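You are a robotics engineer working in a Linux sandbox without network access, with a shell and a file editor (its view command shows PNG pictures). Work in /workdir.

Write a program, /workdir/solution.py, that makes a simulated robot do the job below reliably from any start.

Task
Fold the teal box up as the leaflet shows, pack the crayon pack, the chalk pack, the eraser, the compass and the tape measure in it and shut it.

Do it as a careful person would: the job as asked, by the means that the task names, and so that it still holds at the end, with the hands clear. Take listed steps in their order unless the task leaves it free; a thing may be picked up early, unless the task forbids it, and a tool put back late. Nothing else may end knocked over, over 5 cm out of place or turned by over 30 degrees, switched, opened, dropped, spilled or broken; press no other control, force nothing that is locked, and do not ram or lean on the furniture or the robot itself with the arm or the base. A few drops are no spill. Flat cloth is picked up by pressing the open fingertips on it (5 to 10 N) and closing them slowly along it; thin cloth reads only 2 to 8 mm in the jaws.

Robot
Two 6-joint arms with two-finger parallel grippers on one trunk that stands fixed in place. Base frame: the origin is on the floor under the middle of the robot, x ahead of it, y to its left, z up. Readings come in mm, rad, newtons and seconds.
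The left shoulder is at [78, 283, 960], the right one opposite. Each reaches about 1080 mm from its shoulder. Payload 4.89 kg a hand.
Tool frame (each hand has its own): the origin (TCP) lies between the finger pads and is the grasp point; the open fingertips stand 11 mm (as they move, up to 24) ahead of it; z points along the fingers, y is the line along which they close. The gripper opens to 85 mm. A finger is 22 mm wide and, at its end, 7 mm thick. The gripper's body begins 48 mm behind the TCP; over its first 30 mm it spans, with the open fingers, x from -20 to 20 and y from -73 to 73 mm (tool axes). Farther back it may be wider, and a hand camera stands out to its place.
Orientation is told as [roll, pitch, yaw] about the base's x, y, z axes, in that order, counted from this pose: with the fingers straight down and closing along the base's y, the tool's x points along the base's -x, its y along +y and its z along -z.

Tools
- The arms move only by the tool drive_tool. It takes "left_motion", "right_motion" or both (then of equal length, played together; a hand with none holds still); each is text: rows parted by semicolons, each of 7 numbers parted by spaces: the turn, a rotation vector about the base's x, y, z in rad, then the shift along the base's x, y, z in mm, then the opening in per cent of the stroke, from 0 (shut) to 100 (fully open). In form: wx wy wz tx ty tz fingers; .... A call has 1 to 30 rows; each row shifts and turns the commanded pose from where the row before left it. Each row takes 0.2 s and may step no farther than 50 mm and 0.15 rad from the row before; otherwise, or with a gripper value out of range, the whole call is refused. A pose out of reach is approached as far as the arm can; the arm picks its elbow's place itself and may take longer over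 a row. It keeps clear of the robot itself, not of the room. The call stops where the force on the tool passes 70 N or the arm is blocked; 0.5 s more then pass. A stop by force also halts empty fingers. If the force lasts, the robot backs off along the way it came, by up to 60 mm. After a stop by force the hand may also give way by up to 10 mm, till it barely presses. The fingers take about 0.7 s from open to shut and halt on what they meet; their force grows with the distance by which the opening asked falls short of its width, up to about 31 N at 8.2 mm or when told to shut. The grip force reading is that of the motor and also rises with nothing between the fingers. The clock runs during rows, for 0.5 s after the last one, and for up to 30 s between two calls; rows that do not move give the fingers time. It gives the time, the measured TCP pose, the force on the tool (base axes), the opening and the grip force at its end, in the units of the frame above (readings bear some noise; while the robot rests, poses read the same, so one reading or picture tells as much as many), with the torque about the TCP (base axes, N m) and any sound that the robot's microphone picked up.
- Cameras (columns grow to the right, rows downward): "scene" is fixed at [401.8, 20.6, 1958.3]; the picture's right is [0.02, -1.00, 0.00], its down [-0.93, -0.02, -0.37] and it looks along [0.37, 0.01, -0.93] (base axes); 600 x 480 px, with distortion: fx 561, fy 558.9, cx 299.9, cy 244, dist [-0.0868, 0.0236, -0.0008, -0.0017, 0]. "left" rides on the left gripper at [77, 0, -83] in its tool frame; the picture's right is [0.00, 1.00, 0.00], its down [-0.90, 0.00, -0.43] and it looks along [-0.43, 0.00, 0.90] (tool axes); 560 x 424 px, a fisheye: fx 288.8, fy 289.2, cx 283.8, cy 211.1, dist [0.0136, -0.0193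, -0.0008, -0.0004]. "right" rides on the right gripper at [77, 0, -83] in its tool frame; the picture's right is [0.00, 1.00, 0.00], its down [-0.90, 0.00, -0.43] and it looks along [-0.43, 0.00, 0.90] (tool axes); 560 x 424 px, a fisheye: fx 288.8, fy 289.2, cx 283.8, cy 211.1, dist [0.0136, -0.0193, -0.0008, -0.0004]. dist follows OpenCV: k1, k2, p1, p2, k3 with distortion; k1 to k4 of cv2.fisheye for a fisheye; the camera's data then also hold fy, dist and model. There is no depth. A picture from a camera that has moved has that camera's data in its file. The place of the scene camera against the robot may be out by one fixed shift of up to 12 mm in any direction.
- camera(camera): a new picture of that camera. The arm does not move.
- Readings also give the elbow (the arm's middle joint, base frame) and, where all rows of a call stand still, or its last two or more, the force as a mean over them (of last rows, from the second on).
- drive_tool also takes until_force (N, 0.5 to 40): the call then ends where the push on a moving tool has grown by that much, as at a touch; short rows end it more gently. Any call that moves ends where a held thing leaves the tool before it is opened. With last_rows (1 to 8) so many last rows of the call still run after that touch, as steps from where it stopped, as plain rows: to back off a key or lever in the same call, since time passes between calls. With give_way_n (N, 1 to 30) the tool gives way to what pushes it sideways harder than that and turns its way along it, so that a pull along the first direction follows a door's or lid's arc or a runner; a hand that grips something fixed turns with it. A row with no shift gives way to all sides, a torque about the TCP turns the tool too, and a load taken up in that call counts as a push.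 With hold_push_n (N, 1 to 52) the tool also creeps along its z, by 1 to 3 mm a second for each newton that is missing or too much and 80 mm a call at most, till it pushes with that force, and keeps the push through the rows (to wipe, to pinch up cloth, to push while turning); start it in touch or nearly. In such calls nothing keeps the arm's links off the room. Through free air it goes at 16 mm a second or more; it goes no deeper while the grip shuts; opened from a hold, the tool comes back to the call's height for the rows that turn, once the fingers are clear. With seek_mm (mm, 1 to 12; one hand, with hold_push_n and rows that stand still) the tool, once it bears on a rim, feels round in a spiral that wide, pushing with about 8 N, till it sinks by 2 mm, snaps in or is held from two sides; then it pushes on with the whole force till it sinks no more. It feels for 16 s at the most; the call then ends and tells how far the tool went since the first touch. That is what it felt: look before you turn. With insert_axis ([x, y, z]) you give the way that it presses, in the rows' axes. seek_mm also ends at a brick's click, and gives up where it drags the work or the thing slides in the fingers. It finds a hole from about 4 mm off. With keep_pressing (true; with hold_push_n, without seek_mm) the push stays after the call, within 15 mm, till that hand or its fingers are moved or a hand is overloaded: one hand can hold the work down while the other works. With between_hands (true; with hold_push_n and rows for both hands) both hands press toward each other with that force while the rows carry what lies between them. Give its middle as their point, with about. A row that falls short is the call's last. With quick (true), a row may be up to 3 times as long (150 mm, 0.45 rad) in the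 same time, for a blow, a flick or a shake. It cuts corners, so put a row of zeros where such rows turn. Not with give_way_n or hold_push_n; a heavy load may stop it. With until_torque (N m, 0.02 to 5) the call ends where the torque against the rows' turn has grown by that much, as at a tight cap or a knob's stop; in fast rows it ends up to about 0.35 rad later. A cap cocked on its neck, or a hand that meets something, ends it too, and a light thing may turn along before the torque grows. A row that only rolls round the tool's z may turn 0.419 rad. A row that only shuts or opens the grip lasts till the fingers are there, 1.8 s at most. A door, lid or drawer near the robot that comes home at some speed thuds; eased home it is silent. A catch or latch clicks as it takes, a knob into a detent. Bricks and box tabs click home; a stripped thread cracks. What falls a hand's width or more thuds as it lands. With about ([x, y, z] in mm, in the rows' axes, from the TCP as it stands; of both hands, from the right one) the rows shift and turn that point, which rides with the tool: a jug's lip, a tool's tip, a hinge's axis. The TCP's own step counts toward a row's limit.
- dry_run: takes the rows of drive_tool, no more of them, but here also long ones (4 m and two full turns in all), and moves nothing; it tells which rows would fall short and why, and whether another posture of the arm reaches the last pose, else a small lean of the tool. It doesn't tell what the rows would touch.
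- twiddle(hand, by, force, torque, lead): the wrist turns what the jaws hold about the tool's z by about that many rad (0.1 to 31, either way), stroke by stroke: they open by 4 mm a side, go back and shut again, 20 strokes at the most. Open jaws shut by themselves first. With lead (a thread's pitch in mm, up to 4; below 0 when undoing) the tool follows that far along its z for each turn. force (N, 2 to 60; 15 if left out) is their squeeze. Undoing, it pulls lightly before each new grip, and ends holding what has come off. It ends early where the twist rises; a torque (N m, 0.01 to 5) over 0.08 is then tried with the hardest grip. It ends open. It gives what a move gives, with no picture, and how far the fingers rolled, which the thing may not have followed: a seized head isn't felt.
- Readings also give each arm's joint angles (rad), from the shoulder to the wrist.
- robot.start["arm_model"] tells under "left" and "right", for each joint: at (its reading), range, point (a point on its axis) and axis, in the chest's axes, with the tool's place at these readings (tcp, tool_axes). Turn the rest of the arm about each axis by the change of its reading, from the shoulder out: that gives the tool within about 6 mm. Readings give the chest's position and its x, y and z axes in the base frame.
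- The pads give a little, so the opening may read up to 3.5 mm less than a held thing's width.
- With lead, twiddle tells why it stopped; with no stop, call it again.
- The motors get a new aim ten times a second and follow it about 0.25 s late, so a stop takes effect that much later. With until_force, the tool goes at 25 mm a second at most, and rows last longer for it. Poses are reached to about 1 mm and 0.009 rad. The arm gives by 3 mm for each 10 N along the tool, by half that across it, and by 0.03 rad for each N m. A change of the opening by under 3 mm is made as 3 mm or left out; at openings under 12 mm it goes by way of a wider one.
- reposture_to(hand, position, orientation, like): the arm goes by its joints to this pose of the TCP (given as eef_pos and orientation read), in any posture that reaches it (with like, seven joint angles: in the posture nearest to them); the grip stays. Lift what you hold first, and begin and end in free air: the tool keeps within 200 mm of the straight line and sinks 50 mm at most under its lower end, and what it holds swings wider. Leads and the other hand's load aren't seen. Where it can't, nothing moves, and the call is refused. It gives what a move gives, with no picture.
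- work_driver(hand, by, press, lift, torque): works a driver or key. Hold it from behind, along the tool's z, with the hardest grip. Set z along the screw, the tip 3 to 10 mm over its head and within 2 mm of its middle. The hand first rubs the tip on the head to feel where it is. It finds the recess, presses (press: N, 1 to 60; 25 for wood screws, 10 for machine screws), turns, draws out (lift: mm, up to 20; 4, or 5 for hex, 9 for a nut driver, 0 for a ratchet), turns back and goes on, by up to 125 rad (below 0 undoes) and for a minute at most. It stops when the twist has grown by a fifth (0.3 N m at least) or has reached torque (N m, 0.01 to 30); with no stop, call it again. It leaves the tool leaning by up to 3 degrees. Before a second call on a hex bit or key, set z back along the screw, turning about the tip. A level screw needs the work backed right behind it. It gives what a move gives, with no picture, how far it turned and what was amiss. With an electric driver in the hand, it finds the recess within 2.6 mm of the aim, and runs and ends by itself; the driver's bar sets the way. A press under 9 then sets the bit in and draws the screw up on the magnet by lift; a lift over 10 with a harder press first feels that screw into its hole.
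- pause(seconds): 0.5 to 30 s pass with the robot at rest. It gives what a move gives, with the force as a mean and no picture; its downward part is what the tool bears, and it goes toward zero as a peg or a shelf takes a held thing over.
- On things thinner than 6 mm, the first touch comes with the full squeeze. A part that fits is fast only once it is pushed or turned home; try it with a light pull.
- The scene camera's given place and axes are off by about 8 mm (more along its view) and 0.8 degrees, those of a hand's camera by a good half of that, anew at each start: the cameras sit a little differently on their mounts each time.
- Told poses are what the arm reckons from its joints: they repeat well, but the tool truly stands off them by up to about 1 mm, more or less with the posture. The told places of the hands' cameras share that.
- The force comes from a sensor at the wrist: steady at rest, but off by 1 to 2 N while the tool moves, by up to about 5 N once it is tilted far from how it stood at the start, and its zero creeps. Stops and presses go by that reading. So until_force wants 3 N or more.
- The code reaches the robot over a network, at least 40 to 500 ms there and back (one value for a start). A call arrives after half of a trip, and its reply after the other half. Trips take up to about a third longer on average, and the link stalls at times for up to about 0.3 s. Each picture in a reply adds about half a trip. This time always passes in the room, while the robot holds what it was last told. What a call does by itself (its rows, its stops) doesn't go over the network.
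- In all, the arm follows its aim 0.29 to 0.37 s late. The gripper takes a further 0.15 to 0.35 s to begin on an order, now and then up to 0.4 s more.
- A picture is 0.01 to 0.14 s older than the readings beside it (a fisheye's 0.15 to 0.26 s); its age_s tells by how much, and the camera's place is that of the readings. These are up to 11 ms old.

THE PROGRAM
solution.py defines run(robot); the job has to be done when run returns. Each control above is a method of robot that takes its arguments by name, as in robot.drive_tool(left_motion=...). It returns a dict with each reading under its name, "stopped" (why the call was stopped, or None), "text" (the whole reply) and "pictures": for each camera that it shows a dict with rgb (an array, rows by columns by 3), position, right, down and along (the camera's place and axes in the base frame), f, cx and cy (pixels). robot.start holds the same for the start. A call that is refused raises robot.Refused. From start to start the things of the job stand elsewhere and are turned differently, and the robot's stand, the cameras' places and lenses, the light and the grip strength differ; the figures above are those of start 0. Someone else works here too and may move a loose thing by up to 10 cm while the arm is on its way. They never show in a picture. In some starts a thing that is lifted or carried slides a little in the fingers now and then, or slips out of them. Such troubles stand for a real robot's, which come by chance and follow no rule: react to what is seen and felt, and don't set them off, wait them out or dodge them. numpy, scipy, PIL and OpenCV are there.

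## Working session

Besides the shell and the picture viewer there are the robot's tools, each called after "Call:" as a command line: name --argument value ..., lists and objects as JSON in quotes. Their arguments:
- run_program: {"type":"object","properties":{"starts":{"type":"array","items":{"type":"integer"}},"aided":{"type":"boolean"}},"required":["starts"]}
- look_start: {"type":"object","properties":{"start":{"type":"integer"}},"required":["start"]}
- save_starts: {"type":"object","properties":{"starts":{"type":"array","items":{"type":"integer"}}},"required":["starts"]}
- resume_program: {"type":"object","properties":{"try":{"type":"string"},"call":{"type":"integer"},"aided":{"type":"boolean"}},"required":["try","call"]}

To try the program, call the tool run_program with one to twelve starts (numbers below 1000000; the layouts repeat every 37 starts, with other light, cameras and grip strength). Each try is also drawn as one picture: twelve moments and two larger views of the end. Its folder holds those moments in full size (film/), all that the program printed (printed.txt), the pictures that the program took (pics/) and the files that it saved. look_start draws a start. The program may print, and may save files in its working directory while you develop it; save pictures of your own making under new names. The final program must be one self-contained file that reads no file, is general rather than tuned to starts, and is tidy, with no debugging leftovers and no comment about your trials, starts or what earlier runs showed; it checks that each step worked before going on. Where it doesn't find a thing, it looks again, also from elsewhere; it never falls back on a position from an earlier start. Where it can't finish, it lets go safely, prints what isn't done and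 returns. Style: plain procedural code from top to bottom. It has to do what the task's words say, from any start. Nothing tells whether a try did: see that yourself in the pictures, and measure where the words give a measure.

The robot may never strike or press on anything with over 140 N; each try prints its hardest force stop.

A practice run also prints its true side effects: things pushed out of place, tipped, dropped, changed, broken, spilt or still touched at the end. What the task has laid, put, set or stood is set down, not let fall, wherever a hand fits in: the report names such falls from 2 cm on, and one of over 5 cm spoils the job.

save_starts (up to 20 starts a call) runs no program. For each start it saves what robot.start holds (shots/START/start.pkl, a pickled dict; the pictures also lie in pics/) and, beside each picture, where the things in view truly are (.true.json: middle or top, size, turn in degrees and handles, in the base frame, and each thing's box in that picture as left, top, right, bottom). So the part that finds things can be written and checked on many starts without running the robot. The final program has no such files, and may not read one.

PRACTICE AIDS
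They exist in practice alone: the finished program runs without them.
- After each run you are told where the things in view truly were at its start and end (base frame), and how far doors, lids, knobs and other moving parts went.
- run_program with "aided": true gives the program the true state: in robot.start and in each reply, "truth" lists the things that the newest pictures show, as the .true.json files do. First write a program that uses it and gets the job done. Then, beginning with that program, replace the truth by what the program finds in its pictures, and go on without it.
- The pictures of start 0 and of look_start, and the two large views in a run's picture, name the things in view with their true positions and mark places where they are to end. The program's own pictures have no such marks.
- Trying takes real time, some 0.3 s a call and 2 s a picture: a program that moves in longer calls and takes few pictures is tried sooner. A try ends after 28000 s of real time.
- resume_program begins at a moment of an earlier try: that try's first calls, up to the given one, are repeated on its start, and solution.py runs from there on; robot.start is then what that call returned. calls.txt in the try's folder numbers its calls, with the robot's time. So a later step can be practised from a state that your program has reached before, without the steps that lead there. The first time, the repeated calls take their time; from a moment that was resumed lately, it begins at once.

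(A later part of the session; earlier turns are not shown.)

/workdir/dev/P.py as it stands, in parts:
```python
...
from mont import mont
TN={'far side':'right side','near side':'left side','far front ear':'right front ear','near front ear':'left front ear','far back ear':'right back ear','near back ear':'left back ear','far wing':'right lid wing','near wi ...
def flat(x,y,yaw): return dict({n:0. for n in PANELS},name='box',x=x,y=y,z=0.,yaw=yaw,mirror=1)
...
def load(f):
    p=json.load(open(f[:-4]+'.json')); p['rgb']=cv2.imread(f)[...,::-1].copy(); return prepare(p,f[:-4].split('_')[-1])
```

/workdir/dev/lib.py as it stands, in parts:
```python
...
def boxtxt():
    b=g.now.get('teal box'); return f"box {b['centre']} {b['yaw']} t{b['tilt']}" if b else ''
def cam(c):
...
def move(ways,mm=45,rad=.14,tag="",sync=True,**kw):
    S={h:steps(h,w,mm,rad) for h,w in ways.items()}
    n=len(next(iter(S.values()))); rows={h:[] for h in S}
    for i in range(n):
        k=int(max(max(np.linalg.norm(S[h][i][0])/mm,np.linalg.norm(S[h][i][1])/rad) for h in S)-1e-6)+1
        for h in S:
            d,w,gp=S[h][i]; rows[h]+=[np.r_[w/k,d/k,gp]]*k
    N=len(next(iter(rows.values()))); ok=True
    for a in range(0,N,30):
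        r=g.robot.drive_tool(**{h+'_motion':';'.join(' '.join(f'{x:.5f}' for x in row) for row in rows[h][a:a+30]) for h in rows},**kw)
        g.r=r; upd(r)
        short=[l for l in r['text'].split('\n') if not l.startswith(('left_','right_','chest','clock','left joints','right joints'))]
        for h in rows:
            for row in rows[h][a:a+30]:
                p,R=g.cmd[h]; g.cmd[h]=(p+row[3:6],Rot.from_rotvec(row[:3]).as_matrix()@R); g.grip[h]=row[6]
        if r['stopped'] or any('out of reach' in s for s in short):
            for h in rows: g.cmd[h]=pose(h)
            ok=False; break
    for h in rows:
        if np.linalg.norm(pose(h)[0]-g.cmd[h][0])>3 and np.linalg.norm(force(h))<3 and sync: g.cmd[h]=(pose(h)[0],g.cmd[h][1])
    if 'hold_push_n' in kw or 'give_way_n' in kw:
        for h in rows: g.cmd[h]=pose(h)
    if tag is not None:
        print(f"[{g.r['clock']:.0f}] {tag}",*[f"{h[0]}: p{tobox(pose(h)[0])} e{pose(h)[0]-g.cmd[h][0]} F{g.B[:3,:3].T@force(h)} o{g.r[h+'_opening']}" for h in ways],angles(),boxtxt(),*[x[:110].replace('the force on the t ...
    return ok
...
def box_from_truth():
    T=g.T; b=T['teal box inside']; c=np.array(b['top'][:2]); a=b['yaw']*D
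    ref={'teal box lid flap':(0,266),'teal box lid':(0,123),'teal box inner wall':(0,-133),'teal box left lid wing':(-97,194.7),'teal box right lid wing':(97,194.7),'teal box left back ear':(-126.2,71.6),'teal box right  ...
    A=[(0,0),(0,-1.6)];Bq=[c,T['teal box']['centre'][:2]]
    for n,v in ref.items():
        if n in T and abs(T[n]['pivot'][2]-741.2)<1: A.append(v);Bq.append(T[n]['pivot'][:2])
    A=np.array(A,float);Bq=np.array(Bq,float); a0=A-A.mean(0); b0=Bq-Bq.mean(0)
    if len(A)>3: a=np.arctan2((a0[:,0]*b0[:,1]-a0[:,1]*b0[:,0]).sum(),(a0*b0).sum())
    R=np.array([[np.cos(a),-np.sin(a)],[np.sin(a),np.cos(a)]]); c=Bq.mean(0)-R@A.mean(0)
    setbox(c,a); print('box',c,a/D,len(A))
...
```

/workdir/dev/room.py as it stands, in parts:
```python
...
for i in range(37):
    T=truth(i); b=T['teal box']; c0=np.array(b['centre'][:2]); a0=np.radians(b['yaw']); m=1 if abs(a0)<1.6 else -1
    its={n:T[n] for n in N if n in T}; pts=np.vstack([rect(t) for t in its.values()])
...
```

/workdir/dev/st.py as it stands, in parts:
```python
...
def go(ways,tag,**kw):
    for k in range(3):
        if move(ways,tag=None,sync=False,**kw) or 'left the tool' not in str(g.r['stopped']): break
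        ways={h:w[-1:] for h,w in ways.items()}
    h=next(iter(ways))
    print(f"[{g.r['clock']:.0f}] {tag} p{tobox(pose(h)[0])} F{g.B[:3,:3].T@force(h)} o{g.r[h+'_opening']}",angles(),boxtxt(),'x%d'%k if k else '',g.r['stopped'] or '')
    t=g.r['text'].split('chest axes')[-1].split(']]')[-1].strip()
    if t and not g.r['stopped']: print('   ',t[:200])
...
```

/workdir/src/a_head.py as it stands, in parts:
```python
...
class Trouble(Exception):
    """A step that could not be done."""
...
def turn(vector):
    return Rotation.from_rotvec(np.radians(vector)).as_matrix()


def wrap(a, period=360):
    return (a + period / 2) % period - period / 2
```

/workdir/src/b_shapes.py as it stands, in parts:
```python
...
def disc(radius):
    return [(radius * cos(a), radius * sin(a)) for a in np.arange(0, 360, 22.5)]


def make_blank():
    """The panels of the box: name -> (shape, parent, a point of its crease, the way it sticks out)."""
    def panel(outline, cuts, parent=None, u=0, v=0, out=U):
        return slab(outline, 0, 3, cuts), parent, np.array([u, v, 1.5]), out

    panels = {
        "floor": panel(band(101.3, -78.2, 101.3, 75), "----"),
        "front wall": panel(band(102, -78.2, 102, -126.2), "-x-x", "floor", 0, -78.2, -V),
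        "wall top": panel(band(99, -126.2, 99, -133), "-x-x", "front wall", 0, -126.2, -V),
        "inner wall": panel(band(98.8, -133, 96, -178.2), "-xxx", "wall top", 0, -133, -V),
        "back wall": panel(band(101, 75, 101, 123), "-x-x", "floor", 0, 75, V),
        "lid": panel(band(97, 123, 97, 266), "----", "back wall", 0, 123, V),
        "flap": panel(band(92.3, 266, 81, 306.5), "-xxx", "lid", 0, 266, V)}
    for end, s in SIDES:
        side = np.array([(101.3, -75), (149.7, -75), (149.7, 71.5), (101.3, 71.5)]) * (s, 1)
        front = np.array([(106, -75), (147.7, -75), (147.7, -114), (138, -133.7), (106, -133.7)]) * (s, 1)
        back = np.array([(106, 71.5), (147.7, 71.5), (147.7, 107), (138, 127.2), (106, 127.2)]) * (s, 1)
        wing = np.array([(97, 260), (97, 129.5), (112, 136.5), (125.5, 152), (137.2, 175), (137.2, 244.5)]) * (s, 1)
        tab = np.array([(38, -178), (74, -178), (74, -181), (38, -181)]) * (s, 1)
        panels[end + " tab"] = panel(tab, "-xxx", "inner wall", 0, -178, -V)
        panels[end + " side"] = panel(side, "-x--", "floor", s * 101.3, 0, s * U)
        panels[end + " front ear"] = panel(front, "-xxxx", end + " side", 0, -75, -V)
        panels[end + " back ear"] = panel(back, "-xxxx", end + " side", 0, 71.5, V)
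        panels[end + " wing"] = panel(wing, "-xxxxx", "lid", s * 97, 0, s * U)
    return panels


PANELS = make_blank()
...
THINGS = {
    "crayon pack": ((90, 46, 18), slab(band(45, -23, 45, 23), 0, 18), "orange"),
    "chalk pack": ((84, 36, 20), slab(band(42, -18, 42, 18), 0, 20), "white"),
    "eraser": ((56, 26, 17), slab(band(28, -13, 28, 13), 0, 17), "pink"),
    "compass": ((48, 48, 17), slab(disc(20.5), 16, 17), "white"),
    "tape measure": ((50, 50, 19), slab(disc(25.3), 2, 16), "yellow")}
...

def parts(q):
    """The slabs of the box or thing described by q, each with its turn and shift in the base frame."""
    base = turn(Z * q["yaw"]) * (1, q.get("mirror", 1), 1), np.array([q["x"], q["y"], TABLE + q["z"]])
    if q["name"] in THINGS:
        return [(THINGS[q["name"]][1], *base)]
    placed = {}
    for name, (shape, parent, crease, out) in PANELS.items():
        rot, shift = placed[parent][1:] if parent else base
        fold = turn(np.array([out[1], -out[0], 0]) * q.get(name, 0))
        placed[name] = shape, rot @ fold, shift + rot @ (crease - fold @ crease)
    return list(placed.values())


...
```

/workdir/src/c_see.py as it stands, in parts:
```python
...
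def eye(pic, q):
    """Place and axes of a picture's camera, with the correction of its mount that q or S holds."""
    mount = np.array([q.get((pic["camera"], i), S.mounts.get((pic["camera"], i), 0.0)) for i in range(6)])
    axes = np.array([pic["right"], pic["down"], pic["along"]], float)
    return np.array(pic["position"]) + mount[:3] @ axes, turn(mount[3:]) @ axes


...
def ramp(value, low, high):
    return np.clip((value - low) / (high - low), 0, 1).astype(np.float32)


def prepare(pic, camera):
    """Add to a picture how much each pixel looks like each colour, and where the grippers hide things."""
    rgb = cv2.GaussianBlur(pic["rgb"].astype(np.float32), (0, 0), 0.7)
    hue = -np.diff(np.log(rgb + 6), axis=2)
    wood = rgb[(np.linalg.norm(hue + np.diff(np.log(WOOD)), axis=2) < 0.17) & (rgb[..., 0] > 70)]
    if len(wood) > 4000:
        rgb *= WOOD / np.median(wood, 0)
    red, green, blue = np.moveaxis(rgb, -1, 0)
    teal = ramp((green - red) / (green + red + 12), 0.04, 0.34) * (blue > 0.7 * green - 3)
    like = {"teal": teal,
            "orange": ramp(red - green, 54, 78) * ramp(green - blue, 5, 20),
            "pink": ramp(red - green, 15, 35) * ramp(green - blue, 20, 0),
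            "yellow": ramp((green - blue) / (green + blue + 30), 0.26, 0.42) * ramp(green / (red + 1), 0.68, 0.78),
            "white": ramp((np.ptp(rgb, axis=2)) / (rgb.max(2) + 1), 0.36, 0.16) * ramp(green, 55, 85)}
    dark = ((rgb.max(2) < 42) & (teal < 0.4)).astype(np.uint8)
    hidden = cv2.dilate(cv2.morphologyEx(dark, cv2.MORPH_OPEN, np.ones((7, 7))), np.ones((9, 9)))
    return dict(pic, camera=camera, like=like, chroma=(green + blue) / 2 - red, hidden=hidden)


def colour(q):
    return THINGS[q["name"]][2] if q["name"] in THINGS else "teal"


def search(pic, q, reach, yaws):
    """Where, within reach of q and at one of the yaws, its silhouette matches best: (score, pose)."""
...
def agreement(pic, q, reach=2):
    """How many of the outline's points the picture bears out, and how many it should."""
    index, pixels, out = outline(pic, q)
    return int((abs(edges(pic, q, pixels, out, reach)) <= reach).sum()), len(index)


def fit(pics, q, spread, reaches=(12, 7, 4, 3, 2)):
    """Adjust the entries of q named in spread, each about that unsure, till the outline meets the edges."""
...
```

```bash
cd /workdir; python3 - <<'E'
s=open('src/c_see.py').read()
s=s.replace('''    mount = np.array([q.get((pic["camera"], i), S.mounts.get((pic["camera"], i), 0.0)) for i in range(6)])
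    axes = np.array([pic["right"], pic["down"], pic["along"]], float)
    return np.array(pic["position"]) + mount[:3] @ axes, turn(mount[3:]) @ axes
''','''    mount = np.array([q.get((pic["camera"], i), S.mounts.get((pic["camera"], i), 0.0)) for i in range(8)])
    axes = np.array([pic["right"], pic["down"], pic["along"]], float)
    return pic["position"] + mount[:3] @ axes + (*mount[6:], 0), turn(mount[3:6]) @ axes
''').replace("0.26, 0.42) * ramp(green / (red + 1), 0.68, 0.78)","0.22, 0.34) * ramp(green / (red + 1), 0.7, 0.8)")
open('src/c_see.py','w').write(s)
s=open('src/b_shapes.py').read()
s=s.replace('''def parts(q):
    """The slabs of the box or thing described by q, each with its turn and shift in the base frame."""
    base = turn(Z * q["yaw"]) * (1, q.get("mirror", 1), 1), np.array([q["x"], q["y"], TABLE + q["z"]])
''','''def frame(q):
    """Axes and origin of the box or thing described by q: its name, x, y, z, yaw, mirror and folds."""
    return turn(Z * q["yaw"]) * (1, q["mirror"], 1), np.array([q["x"], q["y"], TABLE + q["z"]])


def place(name, x, y, yaw=0.0, z=0.0):
    return dict(name=name, x=x, y=y, z=z, yaw=yaw, mirror=1)


def parts(q):
    """The slabs of the box or thing, each with its turn and shift in the base frame."""
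    base = frame(q)
''')
open('src/b_shapes.py','w').write(s)
E
cat > src/d_move.py <<'E'
# ---------------------------------------------------------------- moving

def pose(hand):
    """The hand's measured place and axes, corrected so that both arms agree."""
    offset = [S.mounts.get((hand, 6), 0), S.mounts.get((hand, 7), 0), 0]
    axes = Rotation.from_euler("xyz", S.reply[hand + "_orientation"]).as_matrix() @ DOWN
    return np.add(S.reply[hand + "_eef_pos"], offset), axes


def force(hand):
    """The force on the hand, in the box's axes."""
    return S.reply[hand + "_ft_force"] @ frame(S.box)[0]


def settle(hand):
    S.aim[hand] = (*pose(hand), S.aim[hand][2])


def move(ways, step=45, **options):
    """Take each hand through its waypoints (place, axes, opening). Tells why it stopped early, if it did."""
    poses, last = {hand: [] for hand in ways}, dict(S.aim)
    for stops in zip(*ways.values()):
        legs = {hand: (stop[0] - last[hand][0], Rotation.from_matrix(stop[1] @ last[hand][1].T).as_rotvec(), stop[2])
                for hand, stop in zip(ways, stops)}
        count = 1 + int(max(max(np.linalg.norm(d) / step, np.linalg.norm(w) / 0.145) for d, w, _ in legs.values()))
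        for hand, (shift, spin, width) in legs.items():
            for _ in range(count):
                row = " ".join(f"{x:.5f}" for x in (*spin / count, *shift / count, width / 0.85))
                last[hand] = last[hand][0] + shift / count, turn(np.degrees(spin) / count) @ last[hand][1], width
                poses[hand].append((row, last[hand]))
    total = len(next(iter(poses.values())))
    for first in range(0, total, 30):
        rows = {hand + "_motion": ";".join(row for row, _ in poses[hand][first:first + 30]) for hand in ways}
        S.reply = S.robot.drive_tool(**rows, **options)
        S.clicks += S.reply["text"].count("click")
        stopped = S.reply["stopped"]
        row = re.search(r"stopped in row (\d+)", S.reply["text"])
        done = min(total, first + (int(row[1]) if stopped and row else 30)) - 1
        short = "out of reach" in S.reply["text"]
        for hand in ways:
            S.aim[hand] = poses[hand][done][1]
            if stopped or short or "hold_push_n" in options:
                settle(hand)
        if stopped and "left the tool" in stopped and not S.carrying:
            return move({hand: [stop for _, stop in poses[hand][done:]] for hand in ways}, step, **options)
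        if stopped and not ("left the tool" in stopped or "as was asked" in stopped):
            raise Trouble(stopped)
        if stopped:
            return stopped
    return None


def go(hand, *stops, **options):
    return move({hand: stops}, **options)


def wait(seconds):
    if seconds >= 0.5:
        S.reply = S.robot.pause(seconds=seconds)


def lean(hand, own=0, away=0, yaw=0):
    """Tool axes in the box frame, the wrist leaning to the hand's own side and away from the robot."""
    return turn([own if hand == S.front else -own, away, 0]) @ turn(Z * yaw) @ DOWN


def tip(point, axes, width=0, pad=0, q=None):
    """The waypoint that puts the fingertips at a point of the box (or of q); with pad, that pad's tip."""
    q = q or S.box
    rot, origin = frame(q)
    ahead = np.interp(width, [0, 20, 40, 60, 85], [24.5, 24, 22, 18.5, 11])
    return origin + rot @ (point - axes @ (0, pad * width / 2, ahead)), rot @ axes * (1, q["mirror"], 1), width


def touch(point, axes, *ways):
    """The waypoint at which the shut fingertips reach just up to a point, along each of the given ways."""
    return tip(point - sum(n * (11 * abs(n @ axes[:, 0]) + 6 * abs(n @ axes[:, 1])) for n in ways), axes)


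def shifted(stop, by, width=None):
    return stop[0] + frame(S.box)[0] @ by, stop[1], stop[2] if width is None else width


def raised(stop, height=110):
    return shifted(stop, Z * max(0, TABLE + height - stop[0][2]))


def enter(hand, *stops, height=110):
    """Go up, across at that height, down to the first waypoint and on through the others."""
    go(hand, raised(S.aim[hand], height), raised(stops[0], height), *stops)


def hold(hand, point, push, own=30):
    """Pin the box to the table with the shut fingers, till the hand is moved again."""
    axes = lean(hand, own)
    enter(hand, touch(point + Z * 2, axes, -Z), height=max(110, point[2] + 70))
    go(hand, *[S.aim[hand]] * 6, hold_push_n=push, keep_pressing=True, insert_axis=[0, 0, -1])
    if force(hand)[2] < push / 2:
        raise Trouble("the box could not be held down")


def let_go(hand, height=130):
    go(hand, shifted(S.aim[hand], Z * 25), shifted(S.aim[hand], Z * 45))
    settle(hand)
    go(hand, raised(S.aim[hand], height))


def aside(hand, height=200):
    """Take a hand out of the other's way."""
    enter(hand, tip((-60, 360 if hand == S.back else -260, height), lean(hand, 10)), height=height)


def park():
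    """Take both hands out of the scene camera's view."""
    move({hand: [raised(S.aim[hand], 240), (np.array([400, side * 420, 1000]), DOWN, 0)]
          for hand, side in zip(HANDS, (1, -1))})


E
cat > src/e_look.py <<'E'
# ---------------------------------------------------------------- looking

def snap(camera):
    return prepare(S.robot.camera(camera=camera)["pictures"][camera], camera)


def view(hand, stop, height=0):
    """A picture from a waypoint in free air."""
    go(hand, raised(S.aim[hand], height), raised(stop, height), stop, stop)
    if np.linalg.norm(pose(hand)[0] - stop[0]) > 1.2:
        settle(hand)
    return snap(hand)


def merit(pic, q):
    found, expected = agreement(pic, q, 3)
    return 1.5 * found - 0.5 * expected


def fit_box(pic, q, doubts):
    """The box as a picture shows it, or None. doubts: for some folds, the angles that they may have."""
    spread = {"x": 8, "y": 8, "yaw": 2, **{name: 3 for name in PANELS if q[name] != 0}}
    for name in doubts:
        spread[name] = 8
    if doubts:
        q = fit([pic], q, {"x": 8, "y": 8, "yaw": 2}, (10, 5, 3))
    for _ in range(1 + (len(doubts) > 1)):
        for name, angles in doubts.items():
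            q = max(({**q, name: float(angle)} for angle in angles), key=lambda guess: merit(pic, guess))
    q = fit([pic], q, spread, (5, 4, 3, 2) if doubts else (12, 7, 4, 3, 2))
    found, expected = agreement(pic, q)
    return q if found > max(40, 0.6 * expected) else None


def look(hand, v, doubts=None, height=110):
    """Measure where the box is and how it is folded, from above the given v; look further if it has moved."""
    for u, dv, z in ((-15, 0, 215), (-50, 30 if hand == S.back else -30, 260)):
        pic = view(hand, tip((u, v + dv, z), lean(hand, 10, -5)), height)
        q = fit_box(pic, S.box, doubts or {})
        if q is None:
            q = fit_box(pic, search(pic, S.box, 130, S.box["yaw"] + np.arange(-30, 31, 4))[1], doubts or {})
        if q:
            S.box = q
            return
    raise Trouble("the box is not to be seen as it should be")


def find_thing(pic, guess, reach):
    """Where a picture shows the thing, within reach of the guess, or None."""
    length, width, _ = THINGS[guess["name"]][0]
    score, q = search(pic, guess, reach, range(0, 180, 10) if length > width else [0])
    spread = {"x": 8, "y": 8, "yaw": 10} if length > width else {"x": 8, "y": 8}
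    q = fit([pic], q, spread, (4, 2) if pic["camera"] == "scene" else (9, 5, 3))
    found, expected = agreement(pic, q, 3)
    return dict(q, score=score) if score > (0.63 if colour(q) == "white" else 0.3) and found > expected / 2 else None


def survey(pic, name):
    """Look for a thing all over the part of the table that the arms reach."""
    finds = [find_thing(pic, place(name, 790, y), 240) for y in (-460, 0, 460)]
    return max(filter(None, finds), key=lambda q: q["score"], default=None)


def find_blank():
    """Find the flat box, and by it learn how the cameras really sit."""
    for _ in range(3):
        park()
        scene = snap("scene")
        score, q = search(scene, {**place("box", 800, 0), **dict.fromkeys(PANELS, 0.0)}, 320, range(0, 360, 6))
        if score > 0.6:
            break
    else:
        raise Trouble("the flat box was not found")
    q = fit([scene], q, {"x": 20, "y": 20, "yaw": 5}, (6, 4, 2))
    q["mirror"] = 1 if abs(wrap(q["yaw"])) < 90 else -1
    q["yaw"] = wrap(q["yaw"], 180)
    S.back, S.front = HANDS[::q["mirror"]]
    S.box = dict(q, x=min(q["x"], 770), yaw=0.0)
    pics = []
    for hand, v, side in ((S.front, -60, -1), (S.back, 150, 1)):
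        for point, axes in (((-15, v, 215), lean(hand, 10, -5)), ((-10, v + 50, 150), lean(hand, 0, -5, -80)),
                            ((-10, v, 110), lean(hand, 10, -5)), ((-10, v - 50, 150), lean(hand, 0, -5, 80))):
            pics.append(view(hand, tip(point, axes)))
        aside(hand)
    q = search(pics[0], q, 130, q["yaw"] + np.arange(-30, 31, 3))[1]
    spread = {(hand, i): s for hand in HANDS for i, s in enumerate([4, 4, 5, 0.4, 0.4, 0.4, 1.5, 1.5])}
    q = fit(pics, {**q, **dict.fromkeys(spread, 0.0)}, {**spread, "x": 20, "y": 20, "yaw": 5}, (16, 12, 8, 5, 3, 2, 2))
    if any(found < 0.6 * expected for found, expected in (agreement(pic, q) for pic in pics)):
        raise Trouble("the hands' pictures of the flat box do not agree")
    S.mounts = {key: q.pop(key) for key in spread}
    S.box = q
    seen = search(scene, q, 60, [q["yaw"]])[1]
    S.mounts.update({("scene", 6): q["x"] - seen["x"], ("scene", 7): q["y"] - seen["y"]})
    spread = {("scene", i): s for i, s in enumerate([6, 6, 12, 0.5, 0.5, 0.8])}
    seen = fit([scene], {**q, **dict.fromkeys(spread, 0.0)}, spread, (6, 4, 2))
    S.mounts.update({key: seen[key] for key in spread})
    S.things = {name: survey(scene, name) for name in THINGS}
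    for hand in HANDS:
        settle(hand)


E
cat > src/f_fold.py <<'E'
# ---------------------------------------------------------------- folding

def footprint(q):
    length, width, _ = THINGS[q["name"]][0]
    if length == width:
        points = np.array(disc(length / 2))
    else:
        points = np.array([(a * length / 4, b * width / 2) for a in range(-2, 3) for b in (-1, 0, 1)])
    return points @ frame(q)[0][:2, :2].T + (q["x"], q["y"])


def clearance(q, half, points):
    """How far the points keep from an outline round the box, given by its far half."""
    rot, origin = frame(q)
    ring = (np.vstack([half, np.array(half[::-1]) * (-1, 1)]) @ rot[:2, :2].T + origin[:2]).astype(np.float32)
    return min((-cv2.pointPolygonTest(ring, (float(x), float(y)), True) for x, y in points), default=99)


def between(a, b, t):
    return {**a, **{key: a[key] + (b[key] - a[key]) * t for key in ("x", "y", "yaw")}}


def choose_place():
    """Where to fold: square to the robot, in reach of both arms, with room for the fingers all round."""
    blank = [(96, -181), (103, -134), (150, -134), (150, 127), (138, 250), (97, 266), (81, 306)]
    room = [(16, -210), (16, -181), *blank[:3], (180, -45), (180, 45), (150, 127), (170, 190), (170, 235),
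            *blank[4:], (16, 306), (16, 338)]
    points = [p for q in S.things.values() if q for p in footprint(q)]

    def worth(q):
        way = min(clearance(between(S.box, q, t), blank, points) for t in (0.3, 0.6))
        return min(clearance(q, room, points), way + 8, 22) - abs(q["y"] * q["mirror"] + 30) / 25 + q["x"] / 8

    return max((dict(S.box, x=min(S.box["x"], 770 - 0.3 * max(0, y - 50)) - back, y=y * S.box["mirror"], yaw=0.0)
                for y in range(-130, 121, 5) for back in (0, 10, 20)), key=worth)


def drag(goal):
    """Slide the box to the goal under a fingertip of each hand."""
    def tips(q, z):
        return {hand: tip((0, v, z[hand]), lean(hand, 20), q=q) for hand, v in ((S.front, -30), (S.back, 215))}

    high, low = tips(S.box, dict.fromkeys(HANDS, 100)), tips(S.box, dict.fromkeys(HANDS, 12))
    move({hand: [raised(S.aim[hand]), high[hand], low[hand]] for hand in HANDS})
    zero, depth = {hand: force(hand)[2] for hand in HANDS}, dict.fromkeys(HANDS, 0.0)
    for _ in range(2):
        move({hand: [stop] for hand, stop in tips(S.box, depth).items()})
        depth = {hand: depth[hand] - np.clip((14 - force(hand)[2] + zero[hand]) / 2.5, -3, 5) for hand in HANDS}
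    count = 4 + int(np.hypot(goal["x"] - S.box["x"], goal["y"] - S.box["y"]) / 8 + abs(goal["yaw"] - S.box["yaw"]) / 3)
    way = [tips(between(S.box, goal, t), depth) for t in np.linspace(0, 1, count)]
    move({hand: [stops[hand] for stops in way] for hand in HANDS})
    S.box = between(S.box, goal, 1)
    move({hand: [shifted(S.aim[hand], Z * 15), raised(S.aim[hand], 130)] for hand in HANDS})


def square_up():
    """Bring the box to its working place."""
    for _ in range(5):
        off = np.hypot(S.box["x"] - S.work["x"], S.box["y"] - S.work["y"])
        if off < 6 and abs(S.box["yaw"]) < 2:
            return
        drag(S.work)
        look(S.front, -60)
    if off > 20 or abs(S.box["yaw"]) > 8:
        raise Trouble("the box could not be slid into reach")


def other(hand):
    return HANDS[hand == "left"]


def pin(hand, u, v, push, own, seen_from):
    """Hold the box down with one hand, and look with the other where that has left it."""
    for _ in range(3):
        before = S.box
        hold(hand, np.array([u, v, 3]), push, own)
        look(other(hand), seen_from)
        if np.hypot(S.box["x"] - before["x"], S.box["y"] - before["y"]) < 15:
            return
        let_go(hand)
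        look(other(hand), seen_from)
        square_up()
    raise Trouble("the box does not stay in place")


def pry(hand, crease, out, length, axes, push=22):
    """Start the crease of a flat panel: press on its edge and take the edge up by friction."""
    def at(r, z):
        return touch(crease + out * r + Z * z, axes, -out, -Z)

    enter(hand, at(length + 6, 5))
    zero = force(hand) @ out
    go(hand, *[at(length + 6, -0.8)] * 4, at(length, -0.8), at(length - 7, -0.8))
    for _ in range(4):
        missing = push - (force(hand) @ out - zero)
        if missing < 3:
            break
        go(hand, shifted(S.aim[hand], -out * min(5, missing / 2)))
    r, start = length - push / 2.9, S.aim[hand]
    go(hand, *[shifted(start, r * (Z * sin(a) - out * (1 - cos(a)))) for a in np.linspace(6, 50, 8)])
    go(hand, shifted(S.aim[hand], (out * cos(50) + Z * sin(50)) * 14), at(length + 8, 30))


def bend(hand, crease, out, length, axes, start, over, dwell):
    """Get under a panel that stands at the start angle, and bend it well over so that it keeps its fold."""
    def at(a, ahead=0):
        r = length if a <= 60 else length - 8
        reach = r * cos(a) + 1.5 * sin(a) + (-ahead if a <= 60 else 8 * max(0, cos(a)))
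        z = max(0.3, 1.5 + r * sin(a) - 1.5 * cos(a) - (9 if a <= 60 else 0))
        return touch(crease + out * reach + Z * z, axes, -out, -Z)

    first = min(60, max(8, start - 15))
    enter(hand, *[at(first, -8)] * 3, *[at(a, 3) for a in (*np.arange(first, 60, 6), *np.linspace(60, over, 9))])
    wait(dwell)
    go(hand, *[at(a) for a in np.linspace(over, 45, 6)], at(45, -8), raised(at(45, -8)))


def fold(hand, name, along, length, axes, wanted, over, dwell, seen_from):
    """Fold a flat panel up till it rests at the wanted angle or more."""
    _, _, crease, out = PANELS[name]
    crease = crease * (1, 1, 0) + along
    for _ in range(5):
        if S.box[name] < 12:
            pry(hand, crease, out, length, axes)
        elif S.box[name] > wanted - 20:
            over, dwell = min(over + 4, 170), dwell * 1.5
        bend(hand, crease, out, length, axes, S.box[name], over, dwell)
        S.box[name] = wanted + 4.0
        look(hand, seen_from, {name: range(0, 112, 6), **{n: range(-45, 1, 9) for n in PANELS if PANELS[n][1] == name}})
        if S.box[name] >= wanted:
            return
    raise Trouble(f"the {name} does not keep its fold")


def fold_sides():
    worker = S.front if S.box["y"] * S.box["mirror"] < 10 else S.back
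    v, seen_from = (-15, -60) if worker == S.front else (15, 120)
    pin(other(worker), -10, -v, 45, 30, seen_from)
    for end, _ in SIDES:
        fold(worker, end + " side", V * v, 48.5, lean(worker, 25), 84, 160, 10, seen_from)
    return other(worker)


def bend_ear(hand, su, sv, over, dwell):
    axes = lean(hand, 8, -10 if su > 0 else 0)
    crease = np.array([su * 101.3, -75 if sv < 0 else 71.5, 26])

    def at(a):
        ear, inward = sv * V * cos(a) - su * U * sin(a), -sv * V * sin(a) - su * U * cos(a)
        return touch(crease + ear * 42 - inward * 1.5, axes, inward)

    enter(hand, at(-55), *[at(a) for a in np.linspace(-30, over, 15)])
    wait(dwell)
    go(hand, *[at(a) for a in np.linspace(over, 60, 5)], raised(at(60)))


def fold_ears(hand):
    """Turn in the two ears on this hand's end of the box."""
    which, sv, over, seen_from = (" front ear", -1, 157, -60) if hand == S.front else (" back ear", 1, 153, 120)
    for attempt in range(4):
        todo = [(end + which, su) for end, su in SIDES if S.box[end + which] < 76]
        if not todo:
            return
        for name, su in todo:
            bend_ear(hand, su, sv, over + 2 * attempt, 3 + 2 * attempt)
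            S.box[name] = 86.0
        look(hand, seen_from, {name: range(-30, 115, 7) for name, _ in todo})
    raise Trouble(f"the{which}s do not keep their fold")


def fold_sides_and_ears():
    holder = fold_sides()
    fold_ears(other(holder))
    let_go(holder)
    aside(holder)
    holder = other(holder)
    if holder == S.front:
        pin(holder, 0, -15, 25, 30, 120)
    else:
        pin(holder, 0, 45, 30, 35, -60)
    fold_ears(other(holder))
    if holder == S.front:
        let_go(holder)
        aside(holder)
        pin(S.back, 0, 45, 30, 35, -60)


def true_sides():
    """Nudge the sides upright, so that the inner wall fits between them."""
    axes = lean(S.front, 25)
    for _ in range(3):
        todo = [(end, su) for end, su in SIDES if abs(S.box[end + " side"] - 89.5) > 2]
        if not todo:
            return
        for end, su in todo:
            way = U * su * (-1 if S.box[end + " side"] < 89.5 else 1)
            wall = np.array([su * 101.8, -5, 36]) - way * 1.2
            stops = [touch(wall - way * gap, axes, way, -Z) for gap in (16, 7, 0, 0, 0, 12)]
            enter(S.front, *stops, raised(stops[-1]))
            S.box[end + " side"] = 89.5
        look(S.front, -60)


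def jaws(u, v, z, width, own, pad=1):
    """The front hand's waypoint with the tip of its inner pad (or outer, with -1) at that point."""
    return tip((u, v, z), lean(S.front, own), width, pad)


def raise_front_wall():
    axes, crease = lean(S.front, yaw=90), np.array([0, -78.2, 0])
    for _ in range(4):
        if S.box["inner wall"] + S.box["wall top"] + S.box["front wall"] > 10:
            break
        pry(S.front, np.array([0, -133, 0]), -V, 45, axes, 20)
        go(S.front, raised(S.aim[S.front]))
        look(S.front, -90, {"inner wall": range(0, 40, 4)})
    else:
        raise Trouble("the front wall could not be lifted")
    points = [(0, -186, 0.5), *[crease - V * (98 * cos(a) - 3) + Z * (98 * sin(a) - 9) for a in np.linspace(8, 55, 8)],
              (0, -120, 76), (0, -100, 79), (0, -82, 80)]
    stops = [touch(point, axes, V, -Z) for point in points]
    enter(S.front, stops[0], stops[0], *stops, jaws(0, -84, 78, 0, 25))


def roll_over(u):
    """Curl the inner wall over the ears and down, between the front hand's jaws."""
    stops = [jaws(u, -84, 78, 0, 25), *[jaws(u, -84, 79, width, 25) for width in (15, 30, 45, 60, 60)],
             *[jaws(u, v, z, 60, 25) for v, z in ((-78, 80), (-65, 81), (-55, 77), (-47, 70))]]
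    for a in (78, 92, 105, 118, 130, 142, 153, 164):
        own = np.interp(a, [110, 174], [25, 0])
        v, z = -74 + 33 * sin(a) - 1.5 * cos(a), 54.5 + 33 * cos(a) + 1.5 * sin(a)
        stops += [jaws(u, v, z, min(60, (v + 80) / cos(own)), own)] * 3
    go(S.front, *stops, *[jaws(u, -79.7, 19, 12.5, 0, -1)] * 3)


def press_home(u):
    """Press on the rolled edge with one hand and work it square with the other, till the tabs click."""
    let_go(S.back, 110)
    axes = lean(S.back, 12, -12)
    go(S.back, *[touch((-50, -69.5, z), axes, -Z, V) for z in (85, 60)])
    S.clicks = 0
    go(S.back, *[S.aim[S.back]] * 8, hold_push_n=50, keep_pressing=True, insert_axis=[0, 0, -1])
    for _ in range(5):
        for width in (0, 22):
            go(S.front, *[(*jaws(u, -75, 19, 9, 0, 0)[:2], width)] * 3)
        if S.clicks >= 2:
            break
    go(S.front, *[shifted(S.aim[S.front], Z * 0, 60)] * 2)
    let_go(S.back)
    go(S.front, raised(S.aim[S.front], 130))
    aside(S.back)


def fold_front():
    true_sides()
    raise_front_wall()
    roll_over(75)
    press_home(75)
    S.box.update({"front wall": 89.0, "wall top": 91.0, "inner wall": 89.0, "far front ear": 89.0, "near front ear": 89.0})
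    look(S.front, -60, {"front wall": range(30, 95, 6)})
    if S.clicks < 2 or S.box["front wall"] < 85:
        raise Trouble("the tabs are not in their slots")


def fold_wings_and_flap():
    pin(S.front, 0, 160, 40, 35, 270)
    for end, _ in SIDES:
        fold(S.back, end + " wing", V * 212, 40.5, lean(S.back, 25), 93, 165, 8, 270)
    fold(S.back, "flap", 0, 40.5, lean(S.back, yaw=-90), 33, 90, 0, 270)


def on_lid(wall, lid, along, off=0):
    """The point that far along the lid and off its outer face, with the back wall and lid at these angles."""
    a = wall + lid
    return np.array([0, 75 + 48 * cos(wall) + along * cos(a) + off * sin(a),
                     1.5 + 48 * sin(wall) + along * sin(a) - off * cos(a)])


def push_lid(wall, lid, along=125):
    a = wall + lid
    return touch(on_lid(wall, lid, along, 1.5), lean(S.back, 35), Z * cos(a) - V * sin(a))


def fold_back_wall():
    """Lift the lid by its flap till the back wall's crease has taken."""
    def grip(a, width):
        own = 35 - 0.85 * a
        return tip(on_lid(a, 0, 143) + 18 * (V * sin(own) + Z * cos(own)), lean(S.back, own), width)

    let_go(S.front)
    pin(S.front, 0, 15, 35, 20, 230)
    for _ in range(3):
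        start = grip(0, 30)
        enter(S.back, (start[0] - start[1][:, 2] * 60, *start[1:]), start, start, *[grip(0, 0)] * 4)
        go(S.back, *[grip(a, 0) for a in (10, 20, 35, 50, 70)])
        wait(2)
        go(S.back, *[grip(a, 0) for a in (60, 50, 42)])
        go(S.back, *[shifted(S.aim[S.back], Z * 0, width) for width in (8, 17, 25, 34, 42, 51, 51)])
        go(S.back, shifted(S.aim[S.back], Z * 60))
        S.box["back wall"] = 28.0
        look(S.back, 120, {"back wall": range(0, 50, 3), "lid": range(-12, 13, 3), "flap": range(24, 70, 5)}, 230)
        if S.box["back wall"] + S.box["lid"] > 15:
            let_go(S.front)
            return
    raise Trouble("the back wall could not be lifted")


E
cat > src/g_pack.py <<'E'
# ---------------------------------------------------------------- packing

# Where each thing goes: u, v, how it is turned, how the jaws are turned on it, how far off its middle they grip.
BERTHS = {"tape measure": (30, -32, 0, 90, 0), "compass": (33, 36, 0, 90, 0), "eraser": (74, 0, 90, -90, 0),
          "crayon pack": (-41, 35, 0, 0, 12), "chalk pack": (-43, -22, 0, 0, 0)}


def pack(name):
    pass


def pack_all():
    for name in BERTHS:
        pack(name)


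E
cat > src/h_shut.py <<'E'
# ---------------------------------------------------------------- shutting

def straddle(lid, width=85, back=0):
    """The back hand's waypoint with one finger behind the back wall and the other on the lid."""
    rear, crease = np.array([0, 77.8 + back, 38]), on_lid(88, lid, 0, 1.5)
    along = V * cos(88 + lid) + Z * sin(88 + lid)
    ahead = (rear - crease) @ along
    front = crease + along * (ahead + np.sqrt(ahead ** 2 - np.sum((rear - crease) ** 2) + 85 ** 2))
    own = np.degrees(np.arctan2(front[2] - rear[2], rear[1] - front[1]))
    return tip(front, lean(S.back, own), width, -1)


def tuck(radius, angle):
    """The front hand's waypoint with its fingertips that far round and from the lid's crease."""
    axes = lean(S.front, 38)
    return tip(np.array([0, 77 + radius * cos(angle), 49.5 + radius * sin(angle)]) - axes[:, 1] * 6.5, axes)


def shut_lid():
    hold(S.front, np.array([0, -73, 53]), 20, 42)
    look(S.back, 120, None, 230)
    wall, lid = S.box["back wall"], S.box["lid"]
    under = push_lid(wall - 8, lid)
    enter(S.back, shifted(under, V * 95), under, height=230)
    go(S.back, *[push_lid(a, lid * (88 - a) / (88 - wall)) for a in np.linspace(wall, 88, 7)],
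       *[push_lid(90, b, along) for b, along in ((15, 125), (30, 115), (42, 105), (50, 100))])
    go(S.back, *[straddle(48, width, 5) for width in (0, 17, 34, 51, 68, 85, 85)], straddle(52, back=1))
    go(S.front, shifted(S.aim[S.front], (0, -10, 12)), shifted(S.aim[S.front], (0, -70, 52)))
    settle(S.front)
    go(S.front, tip((0, -130, 170), lean(S.front, 38)), tuck(178, 138))
    way = [(55, 172, 148), (56, 162, 153), (57, 150, 156), (58, 142, 158), (59, 135, 159), (67, 135, 167),
           (75, 135, 175), (81, 135, 175.5)]
    move({S.front: [tuck(r, a) for _, r, a in way for _ in range(3)],
          S.back: [straddle(b) for b, _, _ in way for _ in range(3)]})
    axes = lean(S.front, 30)
    go(S.front, shifted(S.aim[S.front], (0, -15, 5)), tip((0, -90, 120), lean(S.front, 38)),
       tip((0, -50, 110), axes), tip((0, -50, 85), axes))
    go(S.front, tip((0, -52, 51), axes), until_force=18)
    go(S.back, shifted(S.aim[S.back], (0, 8, 10)), shifted(S.aim[S.back], (0, 68, 90)))
    go(S.front, shifted(S.aim[S.front], Z * 12), shifted(S.aim[S.front], (0, -60, 110)))
    aside(S.back)
    S.box.update({"back wall": 88.0, "lid": 92.0, "flap": 86.0, "far wing": 91.0, "near wing": 91.0})
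    look(S.front, -60, {"lid": range(30, 100, 4)})
    if S.box["back wall"] + S.box["lid"] < 176:
        raise Trouble("the lid is not shut")


E
cat > src/i_run.py <<'E'
# ---------------------------------------------------------------- the job

def lay_out():
    find_blank()
    S.work = choose_place()
    square_up()


STEPS = [("finding the box and sliding it into reach", lay_out), ("folding the sides and ears", fold_sides_and_ears),
         ("rolling the front wall over", fold_front), ("folding the lid's wings and flap", fold_wings_and_flap),
         ("folding the back wall", fold_back_wall), ("packing", pack_all), ("shutting the lid", shut_lid)]


def begin(robot):
    S.robot, S.reply, S.mounts, S.clicks, S.carrying = robot, robot.start, {}, 0, False
    S.box = place("box", 0, 0)
    S.aim = {hand: (*pose(hand), 85) for hand in HANDS}


def run(robot):
    begin(robot)
    for number, (_, step) in enumerate(STEPS):
        try:
            step()
        except (Trouble, robot.Refused) as why:
            print(f"Stopped: {why}. Not done:", "; ".join(title for title, _ in STEPS[number:]))
            break
    park()
E
cat > dev/debug.py <<'E'


# ================= practice-only logging =================
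import pickle, sys, traceback, builtins, os
np.set_printoptions(precision=1, suppress=True, linewidth=220)
TN={'far side':'right side','near side':'left side','far front ear':'right front ear','near front ear':'left front ear','far back ear':'right back ear','near back ear':'left back ear','far wing':'right lid wing','near wing':'left lid wing','flap':'lid flap'}
SH={'far side':'Fs','near side':'Ns','far front ear':'Ffe','near front ear':'Nfe','far back ear':'Fbe','near back ear':'Nbe','far wing':'Fw','near wing':'Nw','flap':'flap','front wall':'fw','wall top':'top','inner wall':'in','back wall':'bw','lid':'lid'}
DB=SimpleNamespace(calls=0,now={},clock=0,piccall=0)
def log(*a):
    with open('log.txt','a') as f: builtins.print(*a,file=f)
def print(*a):
    log('PRINT',*a); builtins.print(*a)
def tname(n):
    if S.box.get('mirror',1)<0: n=n.replace('far','X').replace('near','far').replace('X','near')
    return 'teal box '+TN.get(n,n)
def tangles():
    return ' '.join(f"{s}={DB.now[tname(n)]['now']:.0f}" for n,s in SH.items() if tname(n) in DB.now and 'now' in DB.now[tname(n)] and abs(DB.now[tname(n)]['now'])>.5)
def tbox():
    b=DB.now.get('teal box inside') 
    if not b or 'floor' not in S.box: return ''
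    e=(np.array(b['top'][:2])-[S.box['x'],S.box['y']])@frame(S.box)[0][:2,:2]
    return f"d({e[0]:.1f},{e[1]:.1f},{wrap(b['yaw']-S.box['yaw'],180):.1f})"+(f"t{b['tilt']}" if b.get('tilt') else '')
class Proxy:
    def __init__(s,r): s.r=r; s.start=r.start; s.Refused=r.Refused; s.upd(r.start)
    def upd(s,r):
        t=r.get('truth'); DB.clock=r['clock']
        if t: DB.now={x['name']:x for x in (t['things'] if isinstance(t,dict) else t)}
    def __getattr__(s,n):
        def call(**kw):
            r=getattr(s.r,n)(**kw); DB.calls+=1; s.upd(r)
            if n=='camera': DB.piccall=DB.calls
            if n=='drive_tool':
                t=' '.join(l for l in r['text'].split('\n') if not l.startswith(('left_','right_','chest','clock','left joints','right joints')))
                DB.text=t.replace('the force on the tool changed by as much as was asked','UF').split('; the commanded pose')[0][:150]
                if 'reach' in t or (r['stopped'] and 'UF' not in DB.text and 'left the' not in t): log('  !!',caller(),DB.text)
            return r
        return call
def caller():
    fs=[f for f in traceback.extract_stack() if f.filename.endswith('solution.py') and f.name not in ('move','go','call','caller','enter','run','<module>','look','view','_w','<lambda>','raised')]
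    return f'{fs[-1].name}:{fs[-1].lineno}' if fs else ''
_move=move
def move(ways,step=45,**kw):
    try: return _move(ways,step,**kw)
    finally:
        rot,o=frame(S.box)
        log(f" m{DB.calls} {DB.clock:.0f}s {caller()}",*[f"{h[0]}{(pose(h)[0]-o)@rot} F{force(h)} o{S.reply[h+'_opening']}" for h in ways],tangles(),tbox(),DB.text if 'reach' not in DB.text else '')
_fit_box=fit_box
def fit_box(pic,q,doubts):
    r=_fit_box(pic,q,doubts); pickle.dump((q,doubts,r,S.mounts,DB.now),open(f'fit_{DB.piccall:03d}.pkl','wb'))
    if r is None: log(f'LOOK {DB.piccall} failed')
    return r
_look=look
def look(*a,**k):
    _look(*a,**k); q=S.box
    log(f"LOOK {DB.piccall} {DB.clock:.0f}s {caller()} ({q['x']:.0f},{q['y']:.0f},{q['yaw']:.1f})",tbox(),*[f"{s}={q[n]:.0f}"+(f"/{DB.now[tname(n)]['now']:.0f}" if tname(n) in DB.now and abs(DB.now[tname(n)]['now']-q[n])>1.5 else '') for n,s in SH.items() if q[n]!=0])
def run(robot):
    robot=Proxy(robot); begin(robot); first=0
    if RESUME:
        st,DB.calls=pickle.load(open(RESUME,'rb')); first=int(RESUME[-5]); vars(S).update(st); S.reply=robot.start
    for i,(title,step) in enumerate(STEPS):
        if i<first or i>LAST: continue
        pickle.dump(({k:v for k,v in vars(S).items() if k not in('robot','reply')},DB.calls),open(f'stage{i}.pkl','wb'))
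        log(f'STAGE {i} call {DB.calls} {DB.clock:.0f}s',title)
        try: step()
        except (Trouble,robot.Refused) as why:
            print('Stopped:',why,traceback.format_exc().split('\n')[-6:-2]); snap('scene'); return
        if i==0: log('THINGS',{n:(q and (round(q['x']),round(q['y']),round(q['score'],2))) for n,q in S.things.items()},'work',S.work['x'],S.work['y'],np.array(list(S.mounts.values())))
    log(f'END call {DB.calls} {DB.clock:.0f}s',tangles())
    if LAST>=6: park()
E
cat > dev/b <<'E'
#!/bin/bash
# b [final | LAST [RESUME pickle]]
cd /workdir; cat src/[a-y]_*.py > solution.py
if [ "$1" != final ]; then cat dev/debug.py >> solution.py; echo "LAST=${1:-9}; RESUME='${2:+/workdir/runs/$2}'" >> solution.py; [ -f dev/extra.py ] && cat dev/extra.py >> solution.py; fi
python3 -m pyflakes solution.py 2>/dev/null | grep -v redefinition; python3 -c "import runpy; runpy.run_path('solution.py')"
E
chmod +x dev/b; dev/b 1
```

```text
(no output)
```

Call:
run_program --starts '[0,31]' --aided true

```text
start 0: the program crashed; ended at 4 s after 2 calls; force stops 0; side effects: none; picture: runs/045_start0/film.png
truly, at the start (base frame, mm): teal box middle [842.0, 27.0, 741.0], turned 31.0 degrees; crayon pack middle [929.0, 495.0, 749.0], turned 7.0 degrees; teal box inside top [841.0, 29.0, 743.0], turned 31.0 degrees; chalk pack middle [896.0, 356.0, 750.0], turned 9.0 degrees; eraser middle [905.0, -220.0, 748.0], turned -157.0 degrees; compass middle [943.0, -292.0, 748.0], turned 55.0 degrees; tape measure middle [814.0, -341.0, 749.0], turned 179.0 degrees; teal box lid flap middle [695.0, 274.0, 741.0], turned to 0.0 degrees (shut 90.0, open 0.0); teal box right lid wing middle [839.0, 258.0, 741.0], turned to 0.0 degrees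 (shut 90.0, open 0.0); teal box lid middle [741.0, 196.0, 741.0], turned to -0.0 degrees (shut 90.0, open 0.0); teal box left lid wing middle [641.0, 139.0, 741.0], turned to 0.0 degrees (shut 90.0, open 0.0); teal box right back ear middle [898.0, 178.0, 741.0], turned to 0.0 degrees (shut 90.0, open 0.0); teal box back wall middle [790.0, 114.0, 741.0], turned to -0.0 degrees (shut 90.0, open 0.0); teal box left back ear middle [683.0, 49.0, 741.0], turned to 0.0 degrees (shut 90.0, open 0.0)
truly, at the end (base frame, mm): teal box middle [842.0, 27.0, 741.0], turned 31.0 degrees; crayon pack middle [929.0, 495.0, 749.0], turned 7.0 degrees; teal box inside top [841.0, 29.0, 743.0], turned 31.0 degrees; chalk pack middle [896.0, 356.0, 750.0], turned 9.0 degrees; eraser middle [905.0, -220.0, 748.0], turned -157.0 degrees; compass middle [943.0, -292.0, 748.0], turned 55.0 degrees; tape measure middle [814.0, -341.0, 749.0], turned 179.0 degrees; teal box lid flap middle [695.0, 274.0, 741.0], turned to 0.0 degrees (shut 90.0, open 0.0)
truly, parts that move: teal box lid flap turns from 90 (shut) to 0 (open) degrees: 0 at the start, 0 to 0 on the way, 0 at the end; teal box right lid wing turns from 90 (shut) to 0 (open) degrees: 0 at the start, 0 to 0 on the way, 0 at the end; teal box lid turns from 90 (shut) to 0 (open) degrees: -0 at the start, -0 to -0 on the way, -0 at the end; teal box left lid wing turns from 90 (shut) to 0 (open) degrees: 0 at the start, 0 to 0 on the way, 0 at the end; teal box right back ear turns from 90 (shut) to 0 (open) degrees: 0 at the start, 0 to 0 on the way, 0 at the end; teal box back wall turns from 90 (shut) to 0 (open) degrees: -0 at the start, -0 to -0 on the way, -0 at the end; teal box left back ear turns from 90 (shut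) to 0 (open) degrees: 0 at the start, 0 to 0 on the way, 0 at the end
Traceback (most recent call last):
  File "solution.py", line 984, in run
    try: step()
         ~~~~^^
  File "solution.py", line 896, in lay_out
    find_blank()
    ~~~~~~~~~~^^
  File "solution.py", line 489, in find_blank
    scene = snap("scene")
  File "solution.py", line 425, in snap
    return prepare(S.robot.camera(camera=camera)["pictures"][camera], camera)
                   ~~~~~~~~~~~~~~^^^^^^^^^^^^^^^
  File "solution.py", line 950, in call
    r=getattr(s.r,n)(**kw); DB.calls+=1; s.upd(r)
                                         ~~~~~^^^
  File "solution.py", line 946, in upd
    t=r.get('truth'); DB.clock=r['clock']
                               ~^^^^^^^^^
KeyError: 'clock'

start 31: the program crashed; ended at 3 s after 2 calls; force stops 0; side effects: none; picture: runs/045_start31/film.png
truly, at the start (base frame, mm): teal box middle [784.0, 133.0, 741.0], turned 21.0 degrees; crayon pack middle [873.0, 493.0, 749.0], turned -110.0 degrees; teal box inside top [783.0, 135.0, 743.0], turned 21.0 degrees; chalk pack middle [741.0, 526.0, 750.0], turned 52.0 degrees; eraser middle [785.0, -148.0, 748.0], turned -107.0 degrees; compass middle [898.0, -88.0, 748.0], turned 174.0 degrees; tape measure middle [836.0, -254.0, 749.0], turned -61.0 degrees; teal box left lid wing middle [604.0, 277.0, 741.0], turned to 0.0 degrees (shut 90.0, open 0.0); teal box lid flap middle [679.0, 401.0, 741.0], turned to 0.0 degrees (shut 90.0, open 0.0); teal box lid middle [713.0, 316.0, 741.0], turned to 0.0 degrees (shut 90.0, open 0.0); teal box left back ear middle [631.0, 181.0, 741.0], turned to 0.0 degrees (shut 90.0, open 0.0); teal box left front ear middle [704.0, -8.0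, 741.0], turned to -0.0 degrees (shut 90.0, open 0.0); teal box back wall middle [747.0, 227.0, 741.0], turned to -0.0 degrees (shut 90.0, open 0.0); teal box right lid wing middle [819.0, 361.0, 741.0], turned to 0.0 degrees (shut 90.0, open 0.0); teal box left side middle [667.0, 88.0, 741.0], turned to 0.0 degrees (shut 90.0, open 0.0); teal box right back ear middle [864.0, 272.0, 741.0], turned to 0.0 degrees (shut 90.0, open 0.0)
truly, at the end (base frame, mm): teal box middle [784.0, 133.0, 741.0], turned 21.0 degrees; crayon pack middle [873.0, 493.0, 749.0], turned -110.0 degrees; teal box inside top [783.0, 135.0, 743.0], turned 21.0 degrees; chalk pack middle [741.0, 526.0, 750.0], turned 52.0 degrees; eraser middle [785.0, -148.0, 748.0], turned -107.0 degrees; compass middle [898.0, -88.0, 748.0], turned 174.0 degrees; tape measure middle [836.0, -254.0, 749.0], turned -61.0 degrees; teal box left lid wing middle [604.0, 277.0, 741.0], turned to 0.0 degrees (shut 90.0, open 0.0); teal box lid flap middle [679.0, 401.0, 741.0], turned to 0.0 degrees (shut 90.0, open 0.0); teal box lid middle [713.0, 316.0, 741.0], turned to 0.0 degrees (shut 90.0, open 0.0); teal box left back ear middle [631.0, 181.0, 741.0], turned to 0.0 degrees (shut 90.0, open 0.0)
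truly, parts that move: teal box left lid wing turns from 90 (shut) to 0 (open) degrees: 0 at the start, 0 to 0 on the way, 0 at the end; teal box lid flap turns from 90 (shut) to 0 (open) degrees: 0 at the start, 0 to 0 on the way, 0 at the end; teal box lid turns from 90 (shut) to 0 (open) degrees: 0 at the start, 0 to 0 on the way, 0 at the end; teal box left back ear turns from 90 (shut) to 0 (open) degrees: 0 at the start, 0 to 0 on the way, 0 at the end; teal box left front ear turns from 90 (shut) to 0 (open) degrees: -0 at the start, -0 to -0 on the way, -0 at the end; teal box back wall turns from 90 (shut) to 0 (open) degrees: -0 at the start, -0 to -0 on the way, -0 at the end; teal box right lid wing turns from 90 (shut) to 0 (open) degrees: 0 at the start, 0 to 0 on the way, 0 at the end; teal box left side turns from 90 (shut) to 0 (open) degrees: 0 at the start, 0 to 0 on the way, 0 at the end
Traceback (most recent call last):
  File "solution.py", line 984, in run
    try: step()
         ~~~~^^
  File "solution.py", line 896, in lay_out
    find_blank()
    ~~~~~~~~~~^^
  File "solution.py", line 489, in find_blank
    scene = snap("scene")
  File "solution.py", line 425, in snap
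    return prepare(S.robot.camera(camera=camera)["pictures"][camera], camera)
                   ~~~~~~~~~~~~~~^^^^^^^^^^^^^^^
  File "solution.py", line 950, in call
    r=getattr(s.r,n)(**kw); DB.calls+=1; s.upd(r)
                                         ~~~~~^^^
  File "solution.py", line 946, in upd
    t=r.get('truth'); DB.clock=r['clock']
                               ~^^^^^^^^^
KeyError: 'clock'
```

```bash
cd /workdir; for d in $(ls -d runs/* | tail -2); do echo $d; grep -v "^ m" $d/log.txt | cut -c1-330; done
```

```text
runs/045_start0
STAGE 0 call 0 0s finding the box and sliding it into reach
runs/045_start31
STAGE 0 call 0 0s finding the box and sliding it into reach
```

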